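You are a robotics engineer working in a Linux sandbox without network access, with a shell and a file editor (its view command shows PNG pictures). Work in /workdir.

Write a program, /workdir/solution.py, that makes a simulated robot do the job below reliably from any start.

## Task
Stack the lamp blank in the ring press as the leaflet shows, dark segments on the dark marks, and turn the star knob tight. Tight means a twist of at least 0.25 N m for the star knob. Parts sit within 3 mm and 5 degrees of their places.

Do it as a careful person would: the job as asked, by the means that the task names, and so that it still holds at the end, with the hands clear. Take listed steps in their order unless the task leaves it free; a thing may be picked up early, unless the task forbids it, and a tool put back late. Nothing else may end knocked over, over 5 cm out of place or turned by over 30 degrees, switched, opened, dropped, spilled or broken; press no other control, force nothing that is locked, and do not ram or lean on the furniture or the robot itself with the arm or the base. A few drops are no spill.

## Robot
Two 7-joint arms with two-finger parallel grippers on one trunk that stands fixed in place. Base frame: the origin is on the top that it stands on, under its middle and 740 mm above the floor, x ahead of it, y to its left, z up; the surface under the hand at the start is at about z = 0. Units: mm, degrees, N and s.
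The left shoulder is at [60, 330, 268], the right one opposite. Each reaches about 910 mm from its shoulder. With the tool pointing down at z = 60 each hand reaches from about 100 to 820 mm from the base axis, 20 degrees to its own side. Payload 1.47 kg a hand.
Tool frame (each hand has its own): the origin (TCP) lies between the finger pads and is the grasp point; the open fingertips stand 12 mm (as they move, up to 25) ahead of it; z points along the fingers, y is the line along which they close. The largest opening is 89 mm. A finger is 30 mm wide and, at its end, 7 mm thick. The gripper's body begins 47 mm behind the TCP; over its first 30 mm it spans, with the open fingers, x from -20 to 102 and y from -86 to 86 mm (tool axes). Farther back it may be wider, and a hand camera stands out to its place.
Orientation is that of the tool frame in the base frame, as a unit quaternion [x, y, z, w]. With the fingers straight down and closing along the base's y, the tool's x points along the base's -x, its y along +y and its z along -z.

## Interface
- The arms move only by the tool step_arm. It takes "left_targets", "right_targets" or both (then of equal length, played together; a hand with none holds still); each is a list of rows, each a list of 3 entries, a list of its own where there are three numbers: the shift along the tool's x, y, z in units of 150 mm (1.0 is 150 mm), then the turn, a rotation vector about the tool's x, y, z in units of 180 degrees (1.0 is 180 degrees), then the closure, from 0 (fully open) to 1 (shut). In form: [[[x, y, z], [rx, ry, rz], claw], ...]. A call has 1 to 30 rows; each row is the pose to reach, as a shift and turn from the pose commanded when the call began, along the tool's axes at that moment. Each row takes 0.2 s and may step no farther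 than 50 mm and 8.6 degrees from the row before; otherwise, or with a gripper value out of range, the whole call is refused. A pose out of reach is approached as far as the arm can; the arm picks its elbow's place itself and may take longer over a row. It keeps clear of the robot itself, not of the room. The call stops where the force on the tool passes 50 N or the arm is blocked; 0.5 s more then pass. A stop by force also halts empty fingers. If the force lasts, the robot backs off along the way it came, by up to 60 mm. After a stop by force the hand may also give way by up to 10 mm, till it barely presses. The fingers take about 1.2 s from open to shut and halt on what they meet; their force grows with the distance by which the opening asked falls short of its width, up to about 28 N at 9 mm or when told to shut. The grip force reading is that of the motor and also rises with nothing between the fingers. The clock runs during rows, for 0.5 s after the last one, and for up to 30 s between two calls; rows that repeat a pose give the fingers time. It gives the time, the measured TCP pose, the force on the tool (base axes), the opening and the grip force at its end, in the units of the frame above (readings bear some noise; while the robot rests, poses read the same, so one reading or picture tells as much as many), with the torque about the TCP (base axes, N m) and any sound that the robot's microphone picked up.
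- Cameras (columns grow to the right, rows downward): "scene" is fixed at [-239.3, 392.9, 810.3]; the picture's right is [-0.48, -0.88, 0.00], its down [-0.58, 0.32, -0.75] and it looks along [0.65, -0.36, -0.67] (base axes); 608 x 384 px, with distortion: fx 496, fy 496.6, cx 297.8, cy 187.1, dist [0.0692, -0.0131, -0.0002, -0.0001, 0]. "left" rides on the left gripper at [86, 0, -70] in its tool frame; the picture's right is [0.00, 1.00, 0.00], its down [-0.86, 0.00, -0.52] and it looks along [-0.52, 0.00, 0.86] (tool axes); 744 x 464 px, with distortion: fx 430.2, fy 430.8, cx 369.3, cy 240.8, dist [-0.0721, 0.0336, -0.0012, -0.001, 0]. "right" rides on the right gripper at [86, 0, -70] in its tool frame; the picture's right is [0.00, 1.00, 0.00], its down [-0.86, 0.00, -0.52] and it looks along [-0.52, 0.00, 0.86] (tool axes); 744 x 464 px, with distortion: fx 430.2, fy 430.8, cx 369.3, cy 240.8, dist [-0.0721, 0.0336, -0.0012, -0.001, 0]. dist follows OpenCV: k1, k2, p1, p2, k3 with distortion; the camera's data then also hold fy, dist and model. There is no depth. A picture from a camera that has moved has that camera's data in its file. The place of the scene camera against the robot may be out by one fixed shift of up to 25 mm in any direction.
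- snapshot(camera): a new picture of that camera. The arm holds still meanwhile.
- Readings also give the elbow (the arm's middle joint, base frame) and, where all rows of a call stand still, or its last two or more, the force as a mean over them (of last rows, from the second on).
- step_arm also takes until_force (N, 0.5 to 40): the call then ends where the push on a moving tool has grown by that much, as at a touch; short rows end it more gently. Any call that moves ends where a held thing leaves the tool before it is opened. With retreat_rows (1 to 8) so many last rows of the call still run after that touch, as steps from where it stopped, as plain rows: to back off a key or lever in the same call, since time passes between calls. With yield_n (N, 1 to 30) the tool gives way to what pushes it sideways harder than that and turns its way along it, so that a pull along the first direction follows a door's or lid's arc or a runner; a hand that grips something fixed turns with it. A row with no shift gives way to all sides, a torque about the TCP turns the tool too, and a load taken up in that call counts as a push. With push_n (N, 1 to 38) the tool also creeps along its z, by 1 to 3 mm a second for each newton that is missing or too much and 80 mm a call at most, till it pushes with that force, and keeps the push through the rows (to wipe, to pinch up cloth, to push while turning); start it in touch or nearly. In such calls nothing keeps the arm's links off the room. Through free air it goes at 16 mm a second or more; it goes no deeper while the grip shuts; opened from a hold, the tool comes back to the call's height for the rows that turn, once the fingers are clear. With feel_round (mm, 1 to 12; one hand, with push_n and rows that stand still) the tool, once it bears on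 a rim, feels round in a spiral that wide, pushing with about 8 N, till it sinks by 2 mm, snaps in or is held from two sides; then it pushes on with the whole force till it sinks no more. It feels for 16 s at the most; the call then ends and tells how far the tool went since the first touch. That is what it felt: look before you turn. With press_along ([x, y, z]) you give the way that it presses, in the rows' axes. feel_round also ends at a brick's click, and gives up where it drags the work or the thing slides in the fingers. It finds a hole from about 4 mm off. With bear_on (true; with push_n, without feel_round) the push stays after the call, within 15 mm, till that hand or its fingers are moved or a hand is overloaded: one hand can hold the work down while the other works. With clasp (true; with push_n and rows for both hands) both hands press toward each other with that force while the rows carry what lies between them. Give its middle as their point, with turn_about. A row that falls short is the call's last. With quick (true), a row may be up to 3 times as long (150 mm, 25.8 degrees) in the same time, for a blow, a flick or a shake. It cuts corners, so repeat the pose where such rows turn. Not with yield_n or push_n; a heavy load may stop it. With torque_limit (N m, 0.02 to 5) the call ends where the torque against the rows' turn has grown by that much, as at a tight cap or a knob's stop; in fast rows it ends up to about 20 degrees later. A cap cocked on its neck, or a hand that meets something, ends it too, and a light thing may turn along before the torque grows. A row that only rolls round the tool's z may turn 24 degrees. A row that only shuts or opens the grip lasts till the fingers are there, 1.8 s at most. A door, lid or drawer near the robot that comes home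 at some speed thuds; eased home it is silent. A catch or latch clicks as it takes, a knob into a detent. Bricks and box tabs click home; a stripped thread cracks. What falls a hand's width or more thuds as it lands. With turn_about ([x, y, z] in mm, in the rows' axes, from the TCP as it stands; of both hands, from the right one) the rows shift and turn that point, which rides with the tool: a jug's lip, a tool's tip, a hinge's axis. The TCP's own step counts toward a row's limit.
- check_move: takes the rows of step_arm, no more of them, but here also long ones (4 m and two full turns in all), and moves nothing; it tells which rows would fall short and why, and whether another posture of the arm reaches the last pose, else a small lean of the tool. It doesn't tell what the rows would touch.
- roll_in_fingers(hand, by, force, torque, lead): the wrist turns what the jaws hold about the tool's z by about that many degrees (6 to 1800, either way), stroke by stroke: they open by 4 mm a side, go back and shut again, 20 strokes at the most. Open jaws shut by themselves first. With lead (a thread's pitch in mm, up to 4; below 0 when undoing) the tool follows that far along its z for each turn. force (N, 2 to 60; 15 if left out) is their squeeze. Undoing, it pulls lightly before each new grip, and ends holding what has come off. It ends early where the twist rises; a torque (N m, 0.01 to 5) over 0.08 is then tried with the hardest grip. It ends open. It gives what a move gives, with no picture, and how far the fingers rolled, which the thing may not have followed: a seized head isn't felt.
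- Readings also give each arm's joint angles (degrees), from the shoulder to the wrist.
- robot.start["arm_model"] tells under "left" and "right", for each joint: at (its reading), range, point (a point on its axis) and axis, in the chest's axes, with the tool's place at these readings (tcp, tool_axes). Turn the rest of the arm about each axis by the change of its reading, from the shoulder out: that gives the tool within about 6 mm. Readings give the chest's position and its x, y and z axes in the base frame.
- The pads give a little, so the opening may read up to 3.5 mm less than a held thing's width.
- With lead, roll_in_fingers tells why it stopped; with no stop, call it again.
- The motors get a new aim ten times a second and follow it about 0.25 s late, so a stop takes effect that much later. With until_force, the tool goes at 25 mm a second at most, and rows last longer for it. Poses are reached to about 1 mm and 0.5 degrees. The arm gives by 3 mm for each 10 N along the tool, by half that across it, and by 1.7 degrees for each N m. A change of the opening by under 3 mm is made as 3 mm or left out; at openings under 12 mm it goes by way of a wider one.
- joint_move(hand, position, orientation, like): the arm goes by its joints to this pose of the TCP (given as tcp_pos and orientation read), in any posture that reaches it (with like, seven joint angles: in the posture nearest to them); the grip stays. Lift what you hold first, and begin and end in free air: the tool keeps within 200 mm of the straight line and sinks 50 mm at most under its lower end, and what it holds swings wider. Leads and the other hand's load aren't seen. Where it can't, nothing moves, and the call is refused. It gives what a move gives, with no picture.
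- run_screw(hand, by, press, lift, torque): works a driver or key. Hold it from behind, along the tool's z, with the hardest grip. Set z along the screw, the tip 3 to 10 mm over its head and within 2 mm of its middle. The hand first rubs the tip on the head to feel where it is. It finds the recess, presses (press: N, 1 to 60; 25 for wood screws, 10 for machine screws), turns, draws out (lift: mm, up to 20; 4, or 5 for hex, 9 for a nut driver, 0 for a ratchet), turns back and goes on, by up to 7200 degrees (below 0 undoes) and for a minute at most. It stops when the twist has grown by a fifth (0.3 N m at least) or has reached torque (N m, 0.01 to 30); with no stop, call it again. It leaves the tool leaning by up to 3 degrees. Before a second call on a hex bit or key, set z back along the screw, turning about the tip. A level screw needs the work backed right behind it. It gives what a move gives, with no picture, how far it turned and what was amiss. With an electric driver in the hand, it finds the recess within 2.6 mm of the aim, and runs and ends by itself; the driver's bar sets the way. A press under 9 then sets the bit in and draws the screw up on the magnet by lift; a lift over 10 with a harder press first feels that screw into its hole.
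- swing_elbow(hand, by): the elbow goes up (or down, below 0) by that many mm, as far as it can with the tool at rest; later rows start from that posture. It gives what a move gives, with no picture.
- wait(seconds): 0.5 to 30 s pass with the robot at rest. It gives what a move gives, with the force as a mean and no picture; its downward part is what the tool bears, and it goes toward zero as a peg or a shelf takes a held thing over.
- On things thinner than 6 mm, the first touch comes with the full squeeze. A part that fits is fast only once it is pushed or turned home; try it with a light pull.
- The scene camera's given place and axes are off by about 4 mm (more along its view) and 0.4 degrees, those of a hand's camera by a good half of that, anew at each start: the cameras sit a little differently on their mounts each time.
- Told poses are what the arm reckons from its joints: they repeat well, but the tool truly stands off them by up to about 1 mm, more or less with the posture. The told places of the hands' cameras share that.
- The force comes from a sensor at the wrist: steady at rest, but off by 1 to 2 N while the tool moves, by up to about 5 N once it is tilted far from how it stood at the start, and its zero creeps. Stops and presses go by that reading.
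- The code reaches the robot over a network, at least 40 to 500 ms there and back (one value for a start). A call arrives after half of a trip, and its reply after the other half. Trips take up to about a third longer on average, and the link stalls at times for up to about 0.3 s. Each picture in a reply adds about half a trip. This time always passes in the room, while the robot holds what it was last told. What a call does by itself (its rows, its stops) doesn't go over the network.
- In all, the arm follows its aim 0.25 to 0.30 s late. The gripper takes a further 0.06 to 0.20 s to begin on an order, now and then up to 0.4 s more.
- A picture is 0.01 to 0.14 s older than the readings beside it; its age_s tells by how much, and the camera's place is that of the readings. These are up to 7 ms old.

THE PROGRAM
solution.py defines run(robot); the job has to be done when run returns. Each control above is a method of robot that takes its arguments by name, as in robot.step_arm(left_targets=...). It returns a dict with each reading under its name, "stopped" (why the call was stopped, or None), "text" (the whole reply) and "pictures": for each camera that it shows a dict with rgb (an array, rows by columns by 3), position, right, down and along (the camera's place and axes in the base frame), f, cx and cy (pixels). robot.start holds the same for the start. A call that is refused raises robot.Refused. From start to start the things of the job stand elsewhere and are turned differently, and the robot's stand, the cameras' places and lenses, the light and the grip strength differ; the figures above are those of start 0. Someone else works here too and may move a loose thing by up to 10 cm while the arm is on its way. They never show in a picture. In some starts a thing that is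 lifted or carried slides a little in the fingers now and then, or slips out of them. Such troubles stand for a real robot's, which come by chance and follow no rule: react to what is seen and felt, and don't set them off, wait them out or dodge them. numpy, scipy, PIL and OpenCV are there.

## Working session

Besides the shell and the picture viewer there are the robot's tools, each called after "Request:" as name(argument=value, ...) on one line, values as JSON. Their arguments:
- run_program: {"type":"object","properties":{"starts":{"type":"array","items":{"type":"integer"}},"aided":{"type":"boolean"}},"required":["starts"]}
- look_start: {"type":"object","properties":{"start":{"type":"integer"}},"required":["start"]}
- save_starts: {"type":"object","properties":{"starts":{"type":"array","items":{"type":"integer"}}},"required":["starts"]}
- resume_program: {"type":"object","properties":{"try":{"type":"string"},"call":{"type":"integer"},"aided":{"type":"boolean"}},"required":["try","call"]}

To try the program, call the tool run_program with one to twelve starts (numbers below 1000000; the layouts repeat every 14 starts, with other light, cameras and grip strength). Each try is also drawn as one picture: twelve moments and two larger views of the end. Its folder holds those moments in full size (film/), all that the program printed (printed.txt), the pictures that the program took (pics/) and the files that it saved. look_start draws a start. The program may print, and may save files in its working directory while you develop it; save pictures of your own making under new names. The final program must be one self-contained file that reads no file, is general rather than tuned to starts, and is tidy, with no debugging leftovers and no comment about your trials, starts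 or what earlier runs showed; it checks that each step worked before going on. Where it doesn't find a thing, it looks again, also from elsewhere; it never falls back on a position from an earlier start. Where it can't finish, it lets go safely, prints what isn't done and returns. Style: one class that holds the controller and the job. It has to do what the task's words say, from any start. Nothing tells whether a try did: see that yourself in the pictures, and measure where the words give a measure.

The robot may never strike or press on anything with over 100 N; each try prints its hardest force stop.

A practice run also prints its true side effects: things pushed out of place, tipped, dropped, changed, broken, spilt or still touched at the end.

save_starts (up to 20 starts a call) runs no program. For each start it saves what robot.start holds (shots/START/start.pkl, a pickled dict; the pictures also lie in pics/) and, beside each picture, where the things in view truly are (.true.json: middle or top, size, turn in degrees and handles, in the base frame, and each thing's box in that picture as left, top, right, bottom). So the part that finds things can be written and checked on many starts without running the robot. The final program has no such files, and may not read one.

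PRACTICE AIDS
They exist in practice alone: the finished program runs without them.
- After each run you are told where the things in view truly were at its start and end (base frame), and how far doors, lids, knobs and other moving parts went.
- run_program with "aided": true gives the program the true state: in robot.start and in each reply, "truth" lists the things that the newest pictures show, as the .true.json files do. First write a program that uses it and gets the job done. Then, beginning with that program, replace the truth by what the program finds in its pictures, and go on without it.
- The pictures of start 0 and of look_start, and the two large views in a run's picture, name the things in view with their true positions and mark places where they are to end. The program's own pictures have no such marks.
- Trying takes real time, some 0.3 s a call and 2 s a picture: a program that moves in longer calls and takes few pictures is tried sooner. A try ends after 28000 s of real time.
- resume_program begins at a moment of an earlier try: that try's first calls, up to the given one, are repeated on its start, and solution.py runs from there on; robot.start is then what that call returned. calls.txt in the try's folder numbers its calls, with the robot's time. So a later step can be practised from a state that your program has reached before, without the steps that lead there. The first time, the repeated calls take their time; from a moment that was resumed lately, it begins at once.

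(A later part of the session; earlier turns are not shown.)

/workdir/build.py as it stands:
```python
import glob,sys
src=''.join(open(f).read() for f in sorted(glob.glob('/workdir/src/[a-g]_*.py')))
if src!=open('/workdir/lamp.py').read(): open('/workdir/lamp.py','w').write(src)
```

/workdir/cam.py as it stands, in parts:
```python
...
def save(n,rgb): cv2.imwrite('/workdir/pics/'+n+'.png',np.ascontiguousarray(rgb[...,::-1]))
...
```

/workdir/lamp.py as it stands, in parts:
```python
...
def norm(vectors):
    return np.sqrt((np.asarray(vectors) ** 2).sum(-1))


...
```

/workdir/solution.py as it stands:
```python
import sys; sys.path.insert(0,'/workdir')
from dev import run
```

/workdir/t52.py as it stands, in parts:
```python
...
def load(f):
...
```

```bash
cd /workdir; echo {} > conf.json; python3 build.py && cp lamp.py solution.py; wc solution.py; awk 'length>120' solution.py | wc -l; diff lamp_safe051.py solution.py; python3 -m pyflakes solution.py 2>&1 | head; grep -n "open(\|import " solution.py | head -20; cp lamp.py lamp_safe054.py
```

```text
  2477  16608 132152 solution.py
0
1330c1330
<     doubt += 9 * max(usual - depth, 0) + 2 * max(tilt_of(rest) - 27, 0)
---
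>     doubt += 9 * max(usual - depth, 0) + 2 * max(tilt_of(rest) - 27, 0) + 40 * max(norm(centre) - 13, 0)
1363c1363,1364
<                  (((0, 0), 0, 30), ((4, 4.6), 67.5, 57.4), ((4, -4.6), 112.5, 57.4), ((13, 0), 90, 62))]
---
>                  (((0, 0), 0, 30), ((4, 4.6), 67.5, 57.4), ((4, -4.6), 112.5, 57.4), ((13, 0), 90, 62),
>                   ((0, 17), 0, 30), ((0, -17), 0, 30))]
1786c1787
<         kind = parts[0].kind
---
>         kind, everything, self.loose = parts[0].kind, self.loose, without(self.loose, *parts)
1789c1790
<         puts = [entry for entry in puts if entry[2]]
---
>         puts, self.loose = [entry for entry in puts if entry[2]], everything
python3.13: No module named pyflakes
5:from itertools import islice, product
6:from types import SimpleNamespace as Record
8:import cv2
9:import numpy as np
10:from scipy.spatial import ConvexHull
11:from scipy.spatial.transform import Rotation
```

Request:
run_program(starts=[263,264,265,266,267,268,269,270,271,272,273,274])

```text
start 263: the program ran to its end; ended at 983 s after 488 calls; force stops 0; side effects: none; picture: runs/054_start263/film.png
truly, at the start (base frame, mm): dark segment middle [658.0, 98.0, 13.0], turned 169.0 degrees; pale segment middle [168.0, 293.0, 13.0], turned -19.0 degrees; dark segment middle [717.0, 197.0, 13.0], turned 149.0 degrees; pale segment middle [274.0, 81.0, 13.0], turned -84.0 degrees; dark segment middle [766.0, 123.0, 13.0], turned -161.0 degrees; pale segment middle [431.0, 269.0, 13.0], turned 58.0 degrees; dark segment middle [921.0, 197.0, 13.0], turned 80.0 degrees; pale segment middle [121.0, 23.0, 13.0], turned -44.0 degrees; shoulder disc middle [657.0, -54.0, 18.0], turned 99.0 degrees; large neck ring middle [436.0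, -89.0, 10.0], turned 132.0 degrees; middle neck ring middle [558.0, 211.0, 10.0], turned 2.0 degrees; small neck ring middle [317.0, 293.0, 10.0], turned -128.0 degrees; thick washer middle [334.0, -127.0, 5.0], turned 89.0 degrees; star knob middle [805.0, -109.0, 15.0], turned 118.0 degrees; leaflet middle [368.0, -355.0, 133.0], turned -176.0 degrees
truly, at the end (base frame, mm): dark segment middle [520.0, 55.0, 31.0], turned 90.0 degrees; pale segment middle [502.0, 97.0, 31.0], turned 135.0 degrees; dark segment middle [460.0, 114.0, 31.0], turned 180.0 degrees; shoulder disc middle [461.0, 55.0, 62.0], turned 82.0 degrees; large neck ring middle [460.0, 55.0, 90.0], turned 152.0 degrees; middle neck ring middle [460.0, 55.0, 110.0], turned 63.0 degrees; small neck ring middle [459.0, 55.0, 130.0], turned -109.0 degrees; thick washer middle [460.0, 55.0, 144.0], turned 127.0 degrees; star knob middle [460.0, 55.0, 164.0], turned -149.0 degrees
Done.

start 264: the program ran to its end; ended at 1013 s after 528 calls; force stops 0; side effects: none; picture: runs/054_start264/film.png
truly, at the start (base frame, mm): dark segment middle [406.0, -228.0, 13.0], turned 120.0 degrees; pale segment middle [606.0, -12.0, 13.0], turned -95.0 degrees; dark segment middle [158.0, -143.0, 13.0], turned 60.0 degrees; pale segment middle [486.0, 147.0, 13.0], turned 44.0 degrees; dark segment middle [260.0, -81.0, 13.0], turned 113.0 degrees; pale segment middle [594.0, 85.0, 13.0], turned -46.0 degrees; dark segment middle [75.0, -100.0, 13.0], turned 179.0 degrees; pale segment middle [802.0, -96.0, 13.0], turned 170.0 degrees; shoulder disc middle [205.0, 119.0, 18.0], turned 17.0 degrees; large neck ring middle [681.0, 28.0, 10.0], turned 106.0 degrees;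 middle neck ring middle [385.0, 149.0, 10.0], turned -69.0 degrees; small neck ring middle [637.0, -122.0, 10.0], turned -164.0 degrees; thick washer middle [589.0, 172.0, 5.0], turned -96.0 degrees; star knob middle [249.0, -227.0, 15.0], turned -160.0 degrees; leaflet middle [566.0, 322.0, 133.0], turned 5.0 degrees
truly, at the end (base frame, mm): dark segment middle [440.0, 5.0, 31.0], turned -180.0 degrees; pale segment middle [482.0, -97.0, 31.0], turned 45.0 degrees; dark segment middle [500.0, -55.0, 31.0], turned 90.0 degrees; pale segment middle [398.0, -13.0, 31.0], turned -135.0 degrees; dark segment middle [439.0, -115.0, 31.0], turned 0.0 degrees; pale segment middle [483.0, -13.0, 31.0], turned 135.0 degrees; shoulder disc middle [439.0, -55.0, 62.0], turned -25.0 degrees; large neck ring middle [440.0, -54.0, 90.0], turned -174.0 degrees; middle neck ring middle [441.0, -55.0, 110.0], turned -52.0 degrees; small neck ring middle [440.0, -55.0, 130.0], turned -104.0 degrees; thick washer middle [440.0, -55.0, 144.0], turned -15.0 degrees; star knob middle [440.0, -55.0, 164.0], turned -125.0 degrees
Done.

start 265: the program ran to its end; ended at 881 s after 521 calls; force stops 0; side effects: none; picture: runs/054_start265/film.png
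truly, at the start (base frame, mm): dark segment middle [656.0, 79.0, 13.0], turned 160.0 degrees; pale segment middle [192.0, -129.0, 13.0], turned -95.0 degrees; dark segment middle [796.0, 254.0, 13.0], turned -111.0 degrees; pale segment middle [485.0, 246.0, 13.0], turned 11.0 degrees; dark segment middle [787.0, 157.0, 13.0], turned 99.0 degrees; pale segment middle [90.0, -124.0, 13.0], turned 98.0 degrees; dark segment middle [651.0, 302.0, 13.0], turned -53.0 degrees; pale segment middle [248.0, 281.0, 13.0], turned -65.0 degrees; shoulder disc middle [650.0, -91.0, 18.0], turned 180.0 degrees; large neck ring middle [355.0, -119.0, 10.0], turned 1.0 degrees; middle neck ring middle [249.0, -54.0, 10.0], turned 176.0 degrees; small neck ring middle [246.0, 156.0, 10.0], turned -75.0 degrees; thick washer middle [204.0, 89.0, 5.0], turned 165.0 degrees; star knob middle [807.0, 66.0, 15.0], turned -105.0 degrees; leaflet middle [402.0, -309.0, 133.0], turned -179.0 degrees
truly, at the end (base frame, mm): dark segment middle [460.0, 115.0, 31.0], turned -180.0 degrees; pale segment middle [503.0, 12.0, 31.0], turned 45.0 degrees; dark segment middle [520.0, 54.0, 31.0], turned 90.0 degrees; pale segment middle [417.0, 13.0, 31.0], turned -45.0 degrees; pale segment middle [503.0, 97.0, 31.0], turned 135.0 degrees; dark segment middle [400.0, 56.0, 31.0], turned -90.0 degrees; pale segment middle [418.0, 98.0, 31.0], turned -135.0 degrees; shoulder disc middle [461.0, 55.0, 62.0], turned -179.0 degrees; large neck ring middle [460.0, 54.0, 90.0], turned 37.0 degrees; middle neck ring middle [460.0, 54.0, 110.0], turned 175.0 degrees; small neck ring middle [460.0, 55.0, 130.0], turned -95.0 degrees; thick washer middle [461.0, 55.0, 144.0], turned 165.0 degrees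; star knob middle [460.0, 55.0, 164.0], turned -159.0 degrees
Done.

start 266: the program ran to its end; ended at 785 s after 456 calls; force stops 0; side effects: none; picture: runs/054_start266/film.png
truly, at the start (base frame, mm): dark segment middle [429.0, 258.0, 13.0], turned -126.0 degrees; pale segment middle [273.0, 136.0, 13.0], turned 121.0 degrees; dark segment middle [799.0, 141.0, 13.0], turned -124.0 degrees; pale segment middle [174.0, 127.0, 13.0], turned -20.0 degrees; dark segment middle [580.0, 212.0, 13.0], turned 163.0 degrees; pale segment middle [204.0, -31.0, 13.0], turned -32.0 degrees; dark segment middle [847.0, 51.0, 13.0], turned -74.0 degrees; pale segment middle [111.0, -38.0, 13.0], turned -82.0 degrees; shoulder disc middle [640.0, -116.0, 18.0], turned 172.0 degrees; large neck ring middle [481.0, -123.0, 10.0], turned 152.0 degrees; middle neck ring middle [338.0, -114.0, 10.0], turned -173.0 degrees; small neck ring middle [201.0, -125.0, 10.0], turned -23.0 degrees; thick washer middle [121.0, -151.0, 5.0], turned -119.0 degrees; star knob middle [707.0, 82.0, 15.0], turned -15.0 degrees; leaflet middle [421.0, -339.0, 133.0], turned 174.0 degrees
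truly, at the end (base frame, mm): dark segment middle [460.0, 115.0, 31.0], turned -180.0 degrees; pale segment middle [418.0, 97.0, 31.0], turned -135.0 degrees; dark segment middle [520.0, 54.0, 31.0], turned 90.0 degrees; pale segment middle [418.0, 13.0, 31.0], turned -45.0 degrees; dark segment middle [400.0, 55.0, 31.0], turned -90.0 degrees; pale segment middle [502.0, 97.0, 31.0], turned 135.0 degrees; shoulder disc middle [460.0, 55.0, 62.0], turned -128.0 degrees; large neck ring middle [460.0, 56.0, 90.0], turned 149.0 degrees; middle neck ring middle [459.0, 55.0, 110.0], turned 174.0 degrees; small neck ring middle [460.0, 54.0, 130.0], turned -4.0 degrees; thick washer middle [460.0, 54.0, 144.0], turned -98.0 degrees; star knob middle [460.0, 55.0, 164.0], turned 150.0 degrees
Done.

start 267: the program ran to its end; ended at 1197 s after 603 calls; force stops 0; side effects: none; picture: runs/054_start267/film.png
truly, at the start (base frame, mm): dark segment middle [213.0, -369.0, 13.0], turned -159.0 degrees; pale segment middle [40.0, -450.0, 13.0], turned -45.0 degrees; dark segment middle [200.0, 58.0, 13.0], turned -143.0 degrees; pale segment middle [332.0, -221.0, 13.0], turned 87.0 degrees; dark segment middle [31.0, 140.0, 13.0], turned 45.0 degrees; pale segment middle [254.0, -578.0, 13.0], turned -174.0 degrees; dark segment middle [75.0, 220.0, 13.0], turned -139.0 degrees; pale segment middle [16.0, -622.0, 13.0], turned -16.0 degrees; shoulder disc middle [399.0, 142.0, 18.0], turned 142.0 degrees; large neck ring middle [324.0, -332.0, 10.0], turned 177.0 degrees; middle neck ring middle [142.0, -457.0, 10.0], turned 176.0 degrees; small neck ring middle [177.0, -542.0, 10.0], turned 127.0 degrees; thick washer middle [287.0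, -453.0, 5.0], turned 175.0 degrees; star knob middle [217.0, 257.0, 15.0], turned 67.0 degrees
truly, at the end (base frame, mm): dark segment middle [135.0, -189.0, 31.0], turned -90.0 degrees; pale segment middle [152.0, -147.0, 31.0], turned -135.0 degrees; pale segment middle [153.0, -232.0, 31.0], turned -45.0 degrees; shoulder disc middle [195.0, -191.0, 62.0], turned -47.0 degrees; large neck ring middle [194.0, -190.0, 90.0], turned 126.0 degrees; middle neck ring middle [195.0, -190.0, 110.0], turned -174.0 degrees; small neck ring middle [195.0, -190.0, 130.0], turned 157.0 degrees; thick washer middle [195.0, -191.0, 144.0], turned -135.0 degrees; star knob middle [195.0, -190.0, 164.0], turned -136.0 degrees
Done.

start 268: the program ran to its end; ended at 1081 s after 534 calls; force stops 0; side effects: none; picture: runs/054_start268/film.png
truly, at the start (base frame, mm): dark segment middle [200.0, 302.0, 13.0], turned 84.0 degrees; pale segment middle [92.0, -38.0, 13.0], turned -10.0 degrees; dark segment middle [417.0, 12.0, 13.0], turned 81.0 degrees; pale segment middle [254.0, -121.0, 13.0], turned 141.0 degrees; dark segment middle [479.0, 394.0, 13.0], turned 21.0 degrees; pale segment middle [-97.0, -255.0, 13.0], turned 63.0 degrees; dark segment middle [595.0, 315.0, 13.0], turned -101.0 degrees; pale segment middle [-187.0, -45.0, 13.0], turned -159.0 degrees; shoulder disc middle [482.0, 175.0, 18.0], turned -36.0 degrees; large neck ring middle [55.0, -137.0, 10.0], turned 123.0 degrees; middle neck ring middle [293.0, -36.0, 10.0], turned 37.0 degrees; small neck ring middle [83.0, 178.0, 10.0], turned 54.0 degrees; thick washer middle [324.0, -109.0, 5.0], turned 69.0 degrees; star knob middle [253.0, 498.0, 15.0], turned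 143.0 degrees; leaflet middle [499.0, -210.0, 133.0], turned -141.0 degrees
truly, at the end (base frame, mm): dark segment middle [173.0, 124.0, 31.0], turned -135.0 degrees; dark segment middle [173.0, 39.0, 31.0], turned -45.0 degrees; pale segment middle [156.0, 82.0, 31.0], turned -91.0 degrees; shoulder disc middle [215.0, 82.0, 62.0], turned -112.0 degrees; large neck ring middle [216.0, 82.0, 90.0], turned 69.0 degrees; middle neck ring middle [216.0, 81.0, 110.0], turned 2.0 degrees; small neck ring middle [215.0, 81.0, 130.0], turned 39.0 degrees; thick washer middle [216.0, 81.0, 144.0], turned 54.0 degrees; star knob middle [216.0, 81.0, 164.0], turned 157.0 degrees; leaflet middle [499.0, -210.0, 133.0], turned -141.0 degrees
Done.

start 269: the program ran to its end; ended at 944 s after 501 calls; force stops 0; side effects: none; picture: runs/054_start269/film.png
truly, at the start (base frame, mm): dark segment middle [589.0, 152.0, 13.0], turned -39.0 degrees; pale segment middle [223.0, 1.0, 13.0], turned -7.0 degrees; dark segment middle [840.0, 77.0, 13.0], turned 23.0 degrees; pale segment middle [33.0, 121.0, 13.0], turned 54.0 degrees; dark segment middle [683.0, 337.0, 13.0], turned 138.0 degrees; pale segment middle [-105.0, 172.0, 13.0], turned -3.0 degrees; dark segment middle [807.0, 263.0, 13.0], turned -7.0 degrees; pale segment middle [257.0, 199.0, 13.0], turned -61.0 degrees; shoulder disc middle [630.0, -58.0, 18.0], turned -115.0 degrees; large neck ring middle [120.0, 61.0, 10.0], turned 68.0 degrees; middle neck ring middle [307.0, -123.0, 10.0], turned 53.0 degrees; small neck ring middle [213.0, 119.0, 10.0], turned 39.0 degrees; thick washer middle [205.0, -67.0, 5.0], turned 41.0 degrees; star knob middle [683.0, 103.0,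 15.0], turned 158.0 degrees; leaflet middle [633.0, -52.0, 87.0], turned -95.0 degrees
truly, at the end (base frame, mm): pale segment middle [452.0, 12.0, 31.0], turned -135.0 degrees; dark segment middle [470.0, 54.0, 31.0], turned 90.0 degrees; pale segment middle [453.0, 96.0, 31.0], turned 135.0 degrees; dark segment middle [410.0, 114.0, 31.0], turned -180.0 degrees; shoulder disc middle [410.0, 55.0, 62.0], turned -131.0 degrees; large neck ring middle [409.0, 54.0, 90.0], turned 33.0 degrees; middle neck ring middle [411.0, 54.0, 110.0], turned 14.0 degrees; small neck ring middle [410.0, 56.0, 130.0], turned -1.0 degrees; thick washer middle [410.0, 55.0, 144.0], turned -18.0 degrees; star knob middle [410.0, 55.0, 164.0], turned -180.0 degrees; leaflet middle [654.0, -50.0, 84.0], turned -96.0 degrees
Done.

start 270: the program ran to its end; ended at 982 s after 515 calls; force stops 0; side effects: none; picture: runs/054_start270/film.png
truly, at the start (base frame, mm): dark segment middle [618.0, 169.0, 13.0], turned -86.0 degrees; dark segment middle [388.0, 239.0, 13.0], turned -23.0 degrees; pale segment middle [492.0, -110.0, 13.0], turned 176.0 degrees; dark segment middle [795.0, 225.0, 13.0], turned 9.0 degrees; pale segment middle [184.0, 168.0, 13.0], turned 153.0 degrees; dark segment middle [906.0, 132.0, 13.0], turned 37.0 degrees; pale segment middle [276.0, 108.0, 13.0], turned 48.0 degrees; shoulder disc middle [673.0, -99.0, 18.0], turned -51.0 degrees; large neck ring middle [121.0, -180.0, 10.0], turned -101.0 degrees; middle neck ring middle [243.0, -25.0, 10.0], turned 124.0 degrees; small neck ring middle [103.0, 154.0, 10.0], turned 126.0 degrees; thick washer middle [362.0, -119.0, 5.0], turned -11.0 degrees; star knob middle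 [834.0, 7.0, 15.0], turned -105.0 degrees; leaflet middle [421.0, -342.0, 133.0], turned 180.0 degrees
truly, at the end (base frame, mm): dark segment middle [460.0, 115.0, 31.0], turned 180.0 degrees; pale segment middle [418.0, 13.0, 31.0], turned -45.0 degrees; dark segment middle [401.0, 55.0, 31.0], turned -90.0 degrees; pale segment middle [418.0, 98.0, 31.0], turned -135.0 degrees; dark segment middle [460.0, -5.0, 31.0], turned 0.0 degrees; shoulder disc middle [461.0, 55.0, 62.0], turned -51.0 degrees; large neck ring middle [460.0, 55.0, 90.0], turned -82.0 degrees; middle neck ring middle [460.0, 55.0, 110.0], turned 165.0 degrees; small neck ring middle [460.0, 55.0, 130.0], turned 65.0 degrees; thick washer middle [460.0, 55.0, 144.0], turned 48.0 degrees; star knob middle [460.0, 55.0, 164.0], turned -171.0 degrees; leaflet middle [421.0, -342.0, 133.0], turned 180.0 degrees
Done.

start 271: the program ran to its end; ended at 1009 s after 526 calls; force stops 0; side effects: none; picture: runs/054_start271/film.png
truly, at the start (base frame, mm): dark segment middle [848.0, 116.0, 13.0], turned 171.0 degrees; pale segment middle [192.0, 296.0, 13.0], turned -145.0 degrees; dark segment middle [603.0, 88.0, 13.0], turned -94.0 degrees; pale segment middle [77.0, 132.0, 13.0], turned 118.0 degrees; dark segment middle [722.0, 286.0, 13.0], turned -75.0 degrees; pale segment middle [435.0, 189.0, 13.0], turned 147.0 degrees; dark segment middle [820.0, -8.0, 13.0], turned -136.0 degrees; pale segment middle [280.0, 247.0, 13.0], turned -17.0 degrees; shoulder disc middle [643.0, -77.0, 18.0], turned 173.0 degrees; large neck ring middle [156.0, -142.0, 10.0], turned 59.0 degrees; middle neck ring middle [236.0, 162.0, 10.0], turned 129.0 degrees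; small neck ring middle [240.0, 13.0, 10.0], turned -81.0 degrees; thick washer middle [387.0, -144.0, 5.0], turned -17.0 degrees; star knob middle [717.0, 92.0, 15.0], turned 162.0 degrees; leaflet middle [393.0, -357.0, 133.0], turned -180.0 degrees
truly, at the end (base frame, mm): pale segment middle [367.0, 13.0, 31.0], turned -45.0 degrees; dark segment middle [410.0, -4.0, 31.0], turned 0.0 degrees; pale segment middle [453.0, 12.0, 31.0], turned 45.0 degrees; dark segment middle [350.0, 56.0, 31.0], turned -90.0 degrees; pale segment middle [368.0, 98.0, 31.0], turned -135.0 degrees; shoulder disc middle [410.0, 56.0, 62.0], turned -105.0 degrees; large neck ring middle [410.0, 56.0, 90.0], turned 124.0 degrees; middle neck ring middle [410.0, 56.0, 110.0], turned 89.0 degrees; small neck ring middle [410.0, 56.0, 130.0], turned -61.0 degrees; thick washer middle [410.0, 55.0, 144.0], turned 3.0 degrees; star knob middle [410.0, 55.0, 164.0], turned 4.0 degrees; leaflet middle [393.0, -357.0, 133.0], turned -180.0 degrees
Done.

start 272: the program ran to its end; ended at 802 s after 464 calls; force stops 0; side effects: none; picture: runs/054_start272/film.png
truly, at the start (base frame, mm): dark segment middle [277.0, 650.0, 13.0], turned 168.0 degrees; pale segment middle [479.0, -157.0, 13.0], turned 133.0 degrees; dark segment middle [509.0, 218.0, 13.0], turned -169.0 degrees; pale segment middle [220.0, 17.0, 13.0], turned 34.0 degrees; dark segment middle [224.0, 387.0, 13.0], turned 2.0 degrees; pale segment middle [169.0, -217.0, 13.0], turned 118.0 degrees; dark segment middle [108.0, 626.0, 13.0], turned -12.0 degrees; pale segment middle [462.0, 146.0, 13.0], turned -14.0 degrees; shoulder disc middle [435.0, 499.0, 18.0], turned 86.0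 degrees; large neck ring middle [379.0, -37.0, 10.0], turned -97.0 degrees; middle neck ring middle [512.0, 61.0, 10.0], turned -42.0 degrees; small neck ring middle [217.0, -135.0, 10.0], turned 17.0 degrees; thick washer middle [307.0, -166.0, 5.0], turned 79.0 degrees; star knob middle [55.0, 510.0, 15.0], turned -169.0 degrees
truly, at the end (base frame, mm): dark segment middle [295.0, 150.0, 31.0], turned 0.0 degrees; pale segment middle [253.0, 167.0, 31.0], turned -45.0 degrees; shoulder disc middle [295.0, 209.0, 62.0], turned 17.0 degrees; large neck ring middle [295.0, 209.0, 90.0], turned -108.0 degrees; middle neck ring middle [295.0, 211.0, 110.0], turned -12.0 degrees; small neck ring middle [295.0, 210.0, 130.0], turned -93.0 degrees; thick washer middle [295.0, 211.0, 144.0], turned 11.0 degrees; star knob middle [295.0, 210.0, 164.0], turned 146.0 degrees; leaflet middle [682.0, 167.0, 133.0], turned -90.0 degrees
Done.

start 273: the program ran to its end; ended at 1112 s after 590 calls; force stops 0; side effects: none; picture: runs/054_start273/film.png
truly, at the start (base frame, mm): dark segment middle [261.0, -73.0, 13.0], turned -93.0 degrees; pale segment middle [705.0, -105.0, 13.0], turned -110.0 degrees; dark segment middle [190.0, -182.0, 13.0], turned -33.0 degrees; pale segment middle [745.0, -336.0, 13.0], turned -76.0 degrees; dark segment middle [29.0, -227.0, 13.0], turned 7.0 degrees; pale segment middle [621.0, -79.0, 13.0], turned 111.0 degrees; dark segment middle [401.0, -313.0, 13.0], turned 147.0 degrees; pale segment middle [783.0, -83.0, 13.0], turned 76.0 degrees; shoulder disc middle [223.0, 141.0, 18.0], turned -91.0 degrees; large neck ring middle [623.0, 50.0, 10.0], turned -14.0 degrees; middle neck ring middle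 [380.0, 106.0, 10.0], turned 9.0 degrees; small neck ring middle [784.0, 66.0, 10.0], turned 29.0 degrees; thick washer middle [691.0, -227.0, 5.0], turned 2.0 degrees; star knob middle [135.0, 1.0, 15.0], turned 67.0 degrees; leaflet middle [614.0, 271.0, 133.0], turned 0.0 degrees
truly, at the end (base frame, mm): pale segment middle [399.0, -98.0, 31.0], turned -45.0 degrees; dark segment middle [441.0, -115.0, 31.0], turned 0.0 degrees; dark segment middle [500.0, -56.0, 31.0], turned 90.0 degrees; pale segment middle [483.0, -98.0, 31.0], turned 45.0 degrees; dark segment middle [381.0, -56.0, 31.0], turned -90.0 degrees; shoulder disc middle [440.0, -54.0, 62.0], turned -105.0 degrees; large neck ring middle [440.0, -55.0, 90.0], turned 45.0 degrees; middle neck ring middle [440.0, -55.0, 110.0], turned 10.0 degrees; small neck ring middle [441.0, -56.0, 130.0], turned -90.0 degrees; thick washer middle [440.0, -55.0, 144.0], turned 79.0 degrees; star knob middle [440.0, -55.0, 164.0], turned -81.0 degrees; leaflet middle [614.0, 271.0, 133.0], turned 0.0 degrees
Done.

start 274: the program ran to its end; ended at 1475 s after 680 calls; force stops 0; side effects: none; picture: runs/054_start274/film.png
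truly, at the start (base frame, mm): pale segment middle [17.0, 187.0, 13.0], turned -88.0 degrees; dark segment middle [244.0, 604.0, 13.0], turned 92.0 degrees; pale segment middle [187.0, -40.0, 13.0], turned -178.0 degrees; dark segment middle [-72.0, 485.0, 13.0], turned 123.0 degrees; pale segment middle [112.0, -46.0, 13.0], turned 61.0 degrees; dark segment middle [374.0, 268.0, 13.0], turned -137.0 degrees; pale segment middle [223.0, -117.0, 13.0], turned -84.0 degrees; shoulder disc middle [281.0, 460.0, 18.0], turned -1.0 degrees; large neck ring middle [75.0, -159.0, 10.0], turned 163.0 degrees; middle neck ring middle [438.0, -9.0, 10.0], turned 56.0 degrees; thick washer middle [356.0, 100.0, 5.0], turned -46.0 degrees; star knob middle [421.0, 545.0, 15.0], turned 142.0 degrees; leaflet middle [606.0, 152.0, 133.0], turned -94.0 degrees
truly, at the end (base frame, mm): dark segment middle [255.0, 210.0, 31.0], turned -90.0 degrees; pale segment middle [153.0, 167.0, 31.0], turned -44.0 degrees; dark segment middle [196.0, 150.0, 31.0], turned 0.0 degrees; pale segment middle [237.0, 168.0, 31.0], turned 45.0 degrees; shoulder disc middle [195.0, 210.0, 62.0], turned 74.0 degrees; large neck ring middle [196.0, 210.0, 90.0], turned 91.0 degrees; middle neck ring middle [195.0, 210.0, 110.0], turned 103.0 degrees; small neck ring middle [196.0, 209.0, 130.0], turned -163.0 degrees; thick washer middle [195.0, 210.0, 144.0], turned -36.0 degrees; star knob middle [195.0, 210.0, 164.0], turned 17.0 degrees; leaflet middle [606.0, 152.0, 133.0], turned -94.0 degrees
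Done.
```

```bash
cd /workdir; cmp solution.py lamp_safe054.py && echo same; cat seq.py; cat sheet.py; ls runs/054_start263 runs/054_start263/film; cat runs/054_start263/printed.txt
```

```text
same
import sys,glob,json,numpy as np,cv2
import lamp as L
press={220:(460,55),221:(460,55),222:(440,-55),223:(460,55),224:(460,55),225:(195,-190),226:(216,81),227:(410,55),228:(460,55),229:(410,55),230:(295,210),231:(440,-55)}
camR=np.array([[0,1,0],[-0.854,0,-0.52],[-0.52,0,0.854]]).T
for r in sorted(glob.glob('runs/051_*')):
    n=int(r.split('start')[1]); out=[]; last=None
    fs=[f for f in sorted(glob.glob(r+'/pics/*.json'),key=lambda f:int(f.split('/')[-1].split('_')[0])) if 'scene' not in f][10:]
    for f in fs:
        j=json.load(open(f)); R=np.array([j['right'],j['down'],j['along']]).T@camR.T
        tcp=np.array(j['position'])-R@L.CAMERA_PLACE
        d=np.hypot(*(tcp[:2]-press[n])); num=f.split('/')[-1].split('_')[0]
        if d<75 and tcp[2]<115: c='s'
        elif d<25 and 175<tcp[2]<215: c='r'
        elif tcp[2]<112: c='p' if last is None or np.linalg.norm(tcp-last)>25 else 'h'
        else: c='[L%s]'%num
        out.append(c); last=tcp
    print(n,''.join(out).replace('ph',' ph'))
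from PIL import Image, ImageDraw
import glob,sys
W,H=248,155
cells=[]
for arg in sys.argv[1:]:
    run,a,b=arg.split(':'); a,b=int(a),int(b)
    fs=[f for f in sorted(glob.glob(f'runs/{run}/pics/*.png')) if a<=int(f.split('/')[-1].split('_')[0])<=b]
    for i in range(0,len(fs),8): cells.append([(run[-3:],f) for f in fs[i:i+8]])
s=Image.new('RGB',(8*W,len(cells)*H))
for y,row in enumerate(cells):
    for x,(n,f) in enumerate(row):
        im=Image.open(f).convert('RGB').resize((W,H)); ImageDraw.Draw(im).text((3,3),f'{n} '+f.split('/')[-1][:-4],fill='yellow'); s.paste(im,(x*W,y*H))
s.save('pics/sheet.png'); print(s.size)
runs/054_start263:
calls.txt
film
film.png
pics
printed.txt
solution.py

runs/054_start263/film:
00_0s.png
01_50s.png
02_84s.png
03_112s.png
04_170s.png
05_241s.png
06_333s.png
07_459s.png
08_630s.png
09_739s.png
10_867s.png
11_983s.png
Done.
```

View /workdir/runs/054_start263/film.png

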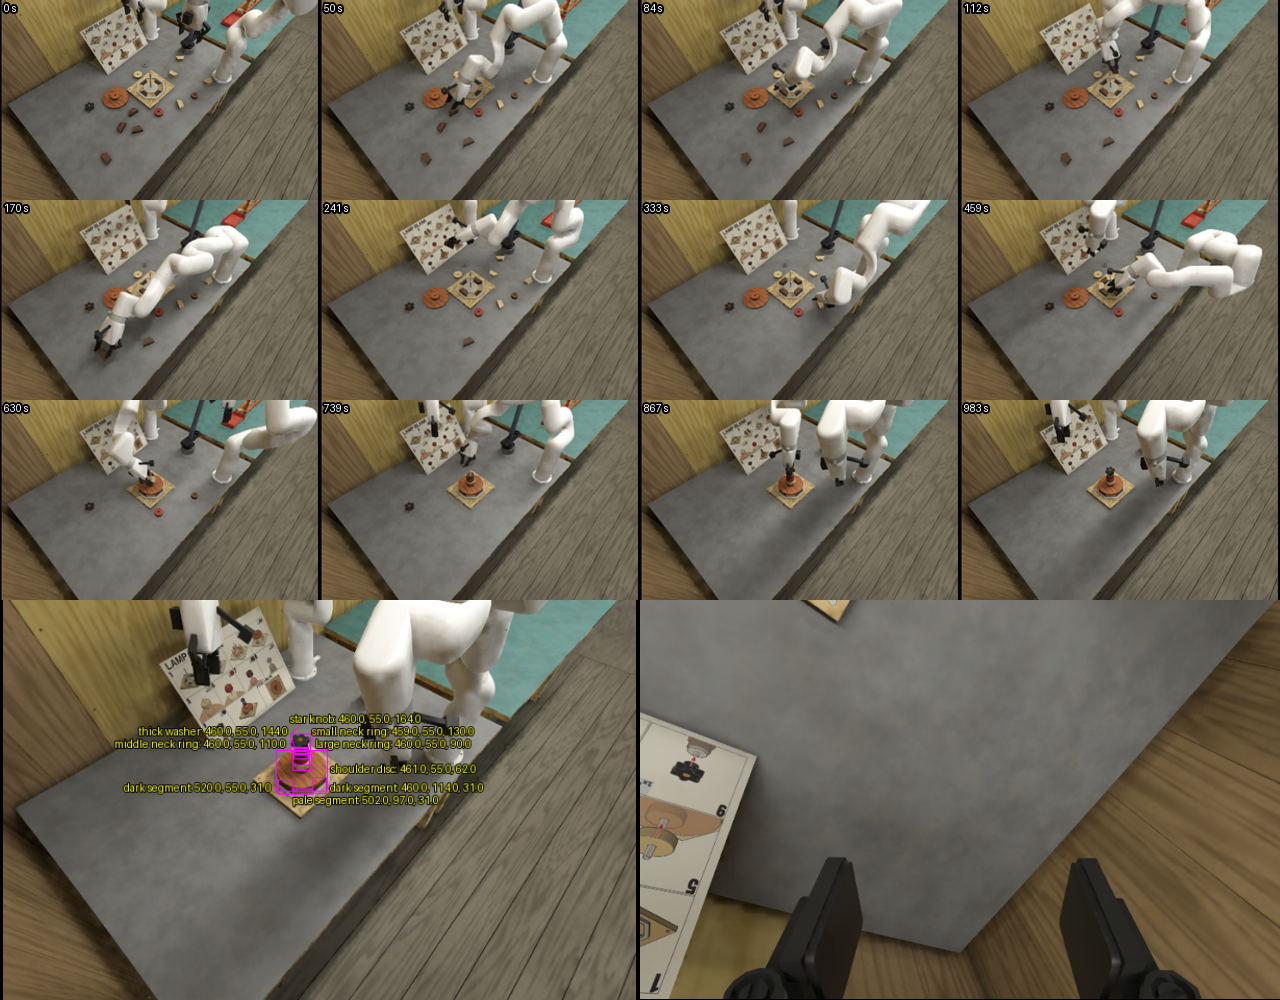

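```bash
cd /workdir; cat > seq54.py <<'E'
import sys,glob,json,numpy as np,cv2
import lamp as L
press={263:(460,55),264:(440,-55),265:(460,55),266:(460,55),267:(195,-190),268:(216,81),269:(410,55),270:(460,55),271:(410,55),272:(295,210),273:(440,-55),274:(195,210)}
camR=np.array([[0,1,0],[-0.854,0,-0.52],[-0.52,0,0.854]]).T
for r in sorted(glob.glob('runs/054_*')):
    n=int(r.split('start')[1]); out=[]; last=None
    fs=[f for f in sorted(glob.glob(r+'/pics/*.json'),key=lambda f:int(f.split('/')[-1].split('_')[0])) if 'scene' not in f][10:]
    for f in fs:
        j=json.load(open(f)); R=np.array([j['right'],j['down'],j['along']]).T@camR.T
        tcp=np.array(j['position'])-R@L.CAMERA_PLACE
        d=np.hypot(*(tcp[:2]-press[n])); num=f.split('/')[-1].split('_')[0]
        if d<75 and tcp[2]<115: c='s'
        elif d<25 and 175<tcp[2]<215: c='r%s'%num
        elif tcp[2]<112: c='p' if last is None or np.linalg.norm(tcp-last)>25 else 'h'
        else: c='[L%s]'%num
        out.append(c); last=tcp
    print(n,''.join(out).replace('ph',' ph'))
E
python3 seq54.py; for r in runs/054_*; do echo $r $(cat $r/printed.txt); done; head -5 runs/054_start263/calls.txt; tail -8 runs/054_start263/calls.txt
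```

```text
263 p phss phss ph phhss[L167] phss phss phss phss phss[L321] ph[L335] phr359 phr380 phr403 phr430 ph phh[L474]
264 p[L032][L035] phss ph[L091] phss phss phss phss ph[L231][L235][L240][L242][L246][L250][L252][L256][L260][L263][L267][L272][L275][L278][L284][L290][L295][L302][L304][L307][L311][L313] phsss phss[L365] phss[L391] ph[L407] phr429 phr449 phr468 phr490 phr515
265  phssp[L063] phss phss phss phss phss phss ph ph[L303] phss[L335] ph[L349] phr373 phr395r397 phr419 phr444 ph ph[L485][L487][L495] ph[L508]
266  phss phsss phss ph phhss phss phss phss ph phhss[L307] ph[L322] phr343 phr369 phr391 phr418 ph[L440]
267  phss phss ph phhss ph phhss phss phss ph phhss[L349][L355][L358][L365][L372][L376][L382][L386][L388] phss[L441] ph[L464] phr485 phr513 phr536 phr558 ph[L593]
268  phss phss phss phss phss phss ph phhss ph phhss[L370] ph[L386] phr408 phr428 phr461 phr483 phr521
269 [L048][L051][L057] phss phss phss phsss phss phss phss ph[L296] phss[L328][L331] ph[L344] phr367 phr391 phr411 phr433 ph[L461][L549][L553]
270  phss phss phss ph phhss phss phss phss phss[L310] ph[L325] phr353 phr375 phr406 phr429 ph phh[L477][L480] phhr502
271  phss phss phss phss phss phss phss ph phh phhss[L330] ph[L346] ph[L378] phr396 phr422 phr443 phr462 phr490[L492] phhr515
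272  phsss phss phss phssp[L173] phss phss phss phss[L299] ph[L317] phr345 phr368 phr393 phr416 phr448
273  phs[L050][L055][L061][L070][L076][L086][L089][L099] php[L126][L134]p[L147][L150] phss phss phss ph phhss phss phss phss phss[L389][L395] ph[L416] phr440r442 phr462 phr488 phr512p[L534][L540][L548] ph phhr576[L578]
274  phssp[L068][L070][L073] ph[L106][L110][L113][L117][L119][L123] php[L157][L161][L168] ph phhsss phss ph phhss phss phss ph phhss ph phh[L489][L497] phss[L537] ph[L553] phr581 phr603 phr629 phr648 phr674
runs/054_start263 Done.
runs/054_start264 Done.
runs/054_start265 Done.
runs/054_start266 Done.
runs/054_start267 Done.
runs/054_start268 Done.
runs/054_start269 Done.
runs/054_start270 Done.
runs/054_start271 Done.
runs/054_start272 Done.
runs/054_start273 Done.
runs/054_start274 Done.
1 0.2 s snapshot
2 3.2 s joint_move
3 3.5 s snapshot
4 6.5 s joint_move
5 6.9 s snapshot
480 960.5 s step_arm
481 962.8 s step_arm
482 975.1 s roll_in_fingers
483 976.3 s step_arm
484 977.8 s step_arm
485 979.0 s step_arm
486 981.2 s joint_move
487 983.3 s joint_move
```

```bash
cd /workdir; cat > ring54.py <<'E'
from PIL import Image, ImageDraw
import glob
pick={263:321,264:391,265:335,266:307,267:441,268:370,269:328,270:310,271:330,272:299,273:389,274:537}
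W,H=496,310
s=Image.new('RGB',(4*W,3*H))
for i,(n,k) in enumerate(pick.items()):
    f=[f for f in glob.glob(f'runs/054_start{n}/pics/*.png') if int(f.split('/')[-1].split('_')[0])==k and 'scene' not in f][0]
    im=Image.open(f).convert('RGB').resize((W,H)); ImageDraw.Draw(im).text((3,3),f'{n} {k}',fill='yellow'); s.paste(im,(i%4*W,i//4*H))
s.save('pics/rings54.png')
E
python3 ring54.py; python3 sheet.py 054_start264:20:45 054_start264:215:250 054_start267:330:400 054_start273:25:160; cp pics/sheet.png pics/sheetA.png; python3 sheet.py 054_start274:50:200 054_start274:460:510 054_start271:335:400 054_start271:470:520 054_start270:440:505; cp pics/sheet.png pics/sheetB.png
```

```text
(1984, 1085)
(1984, 1395)
```

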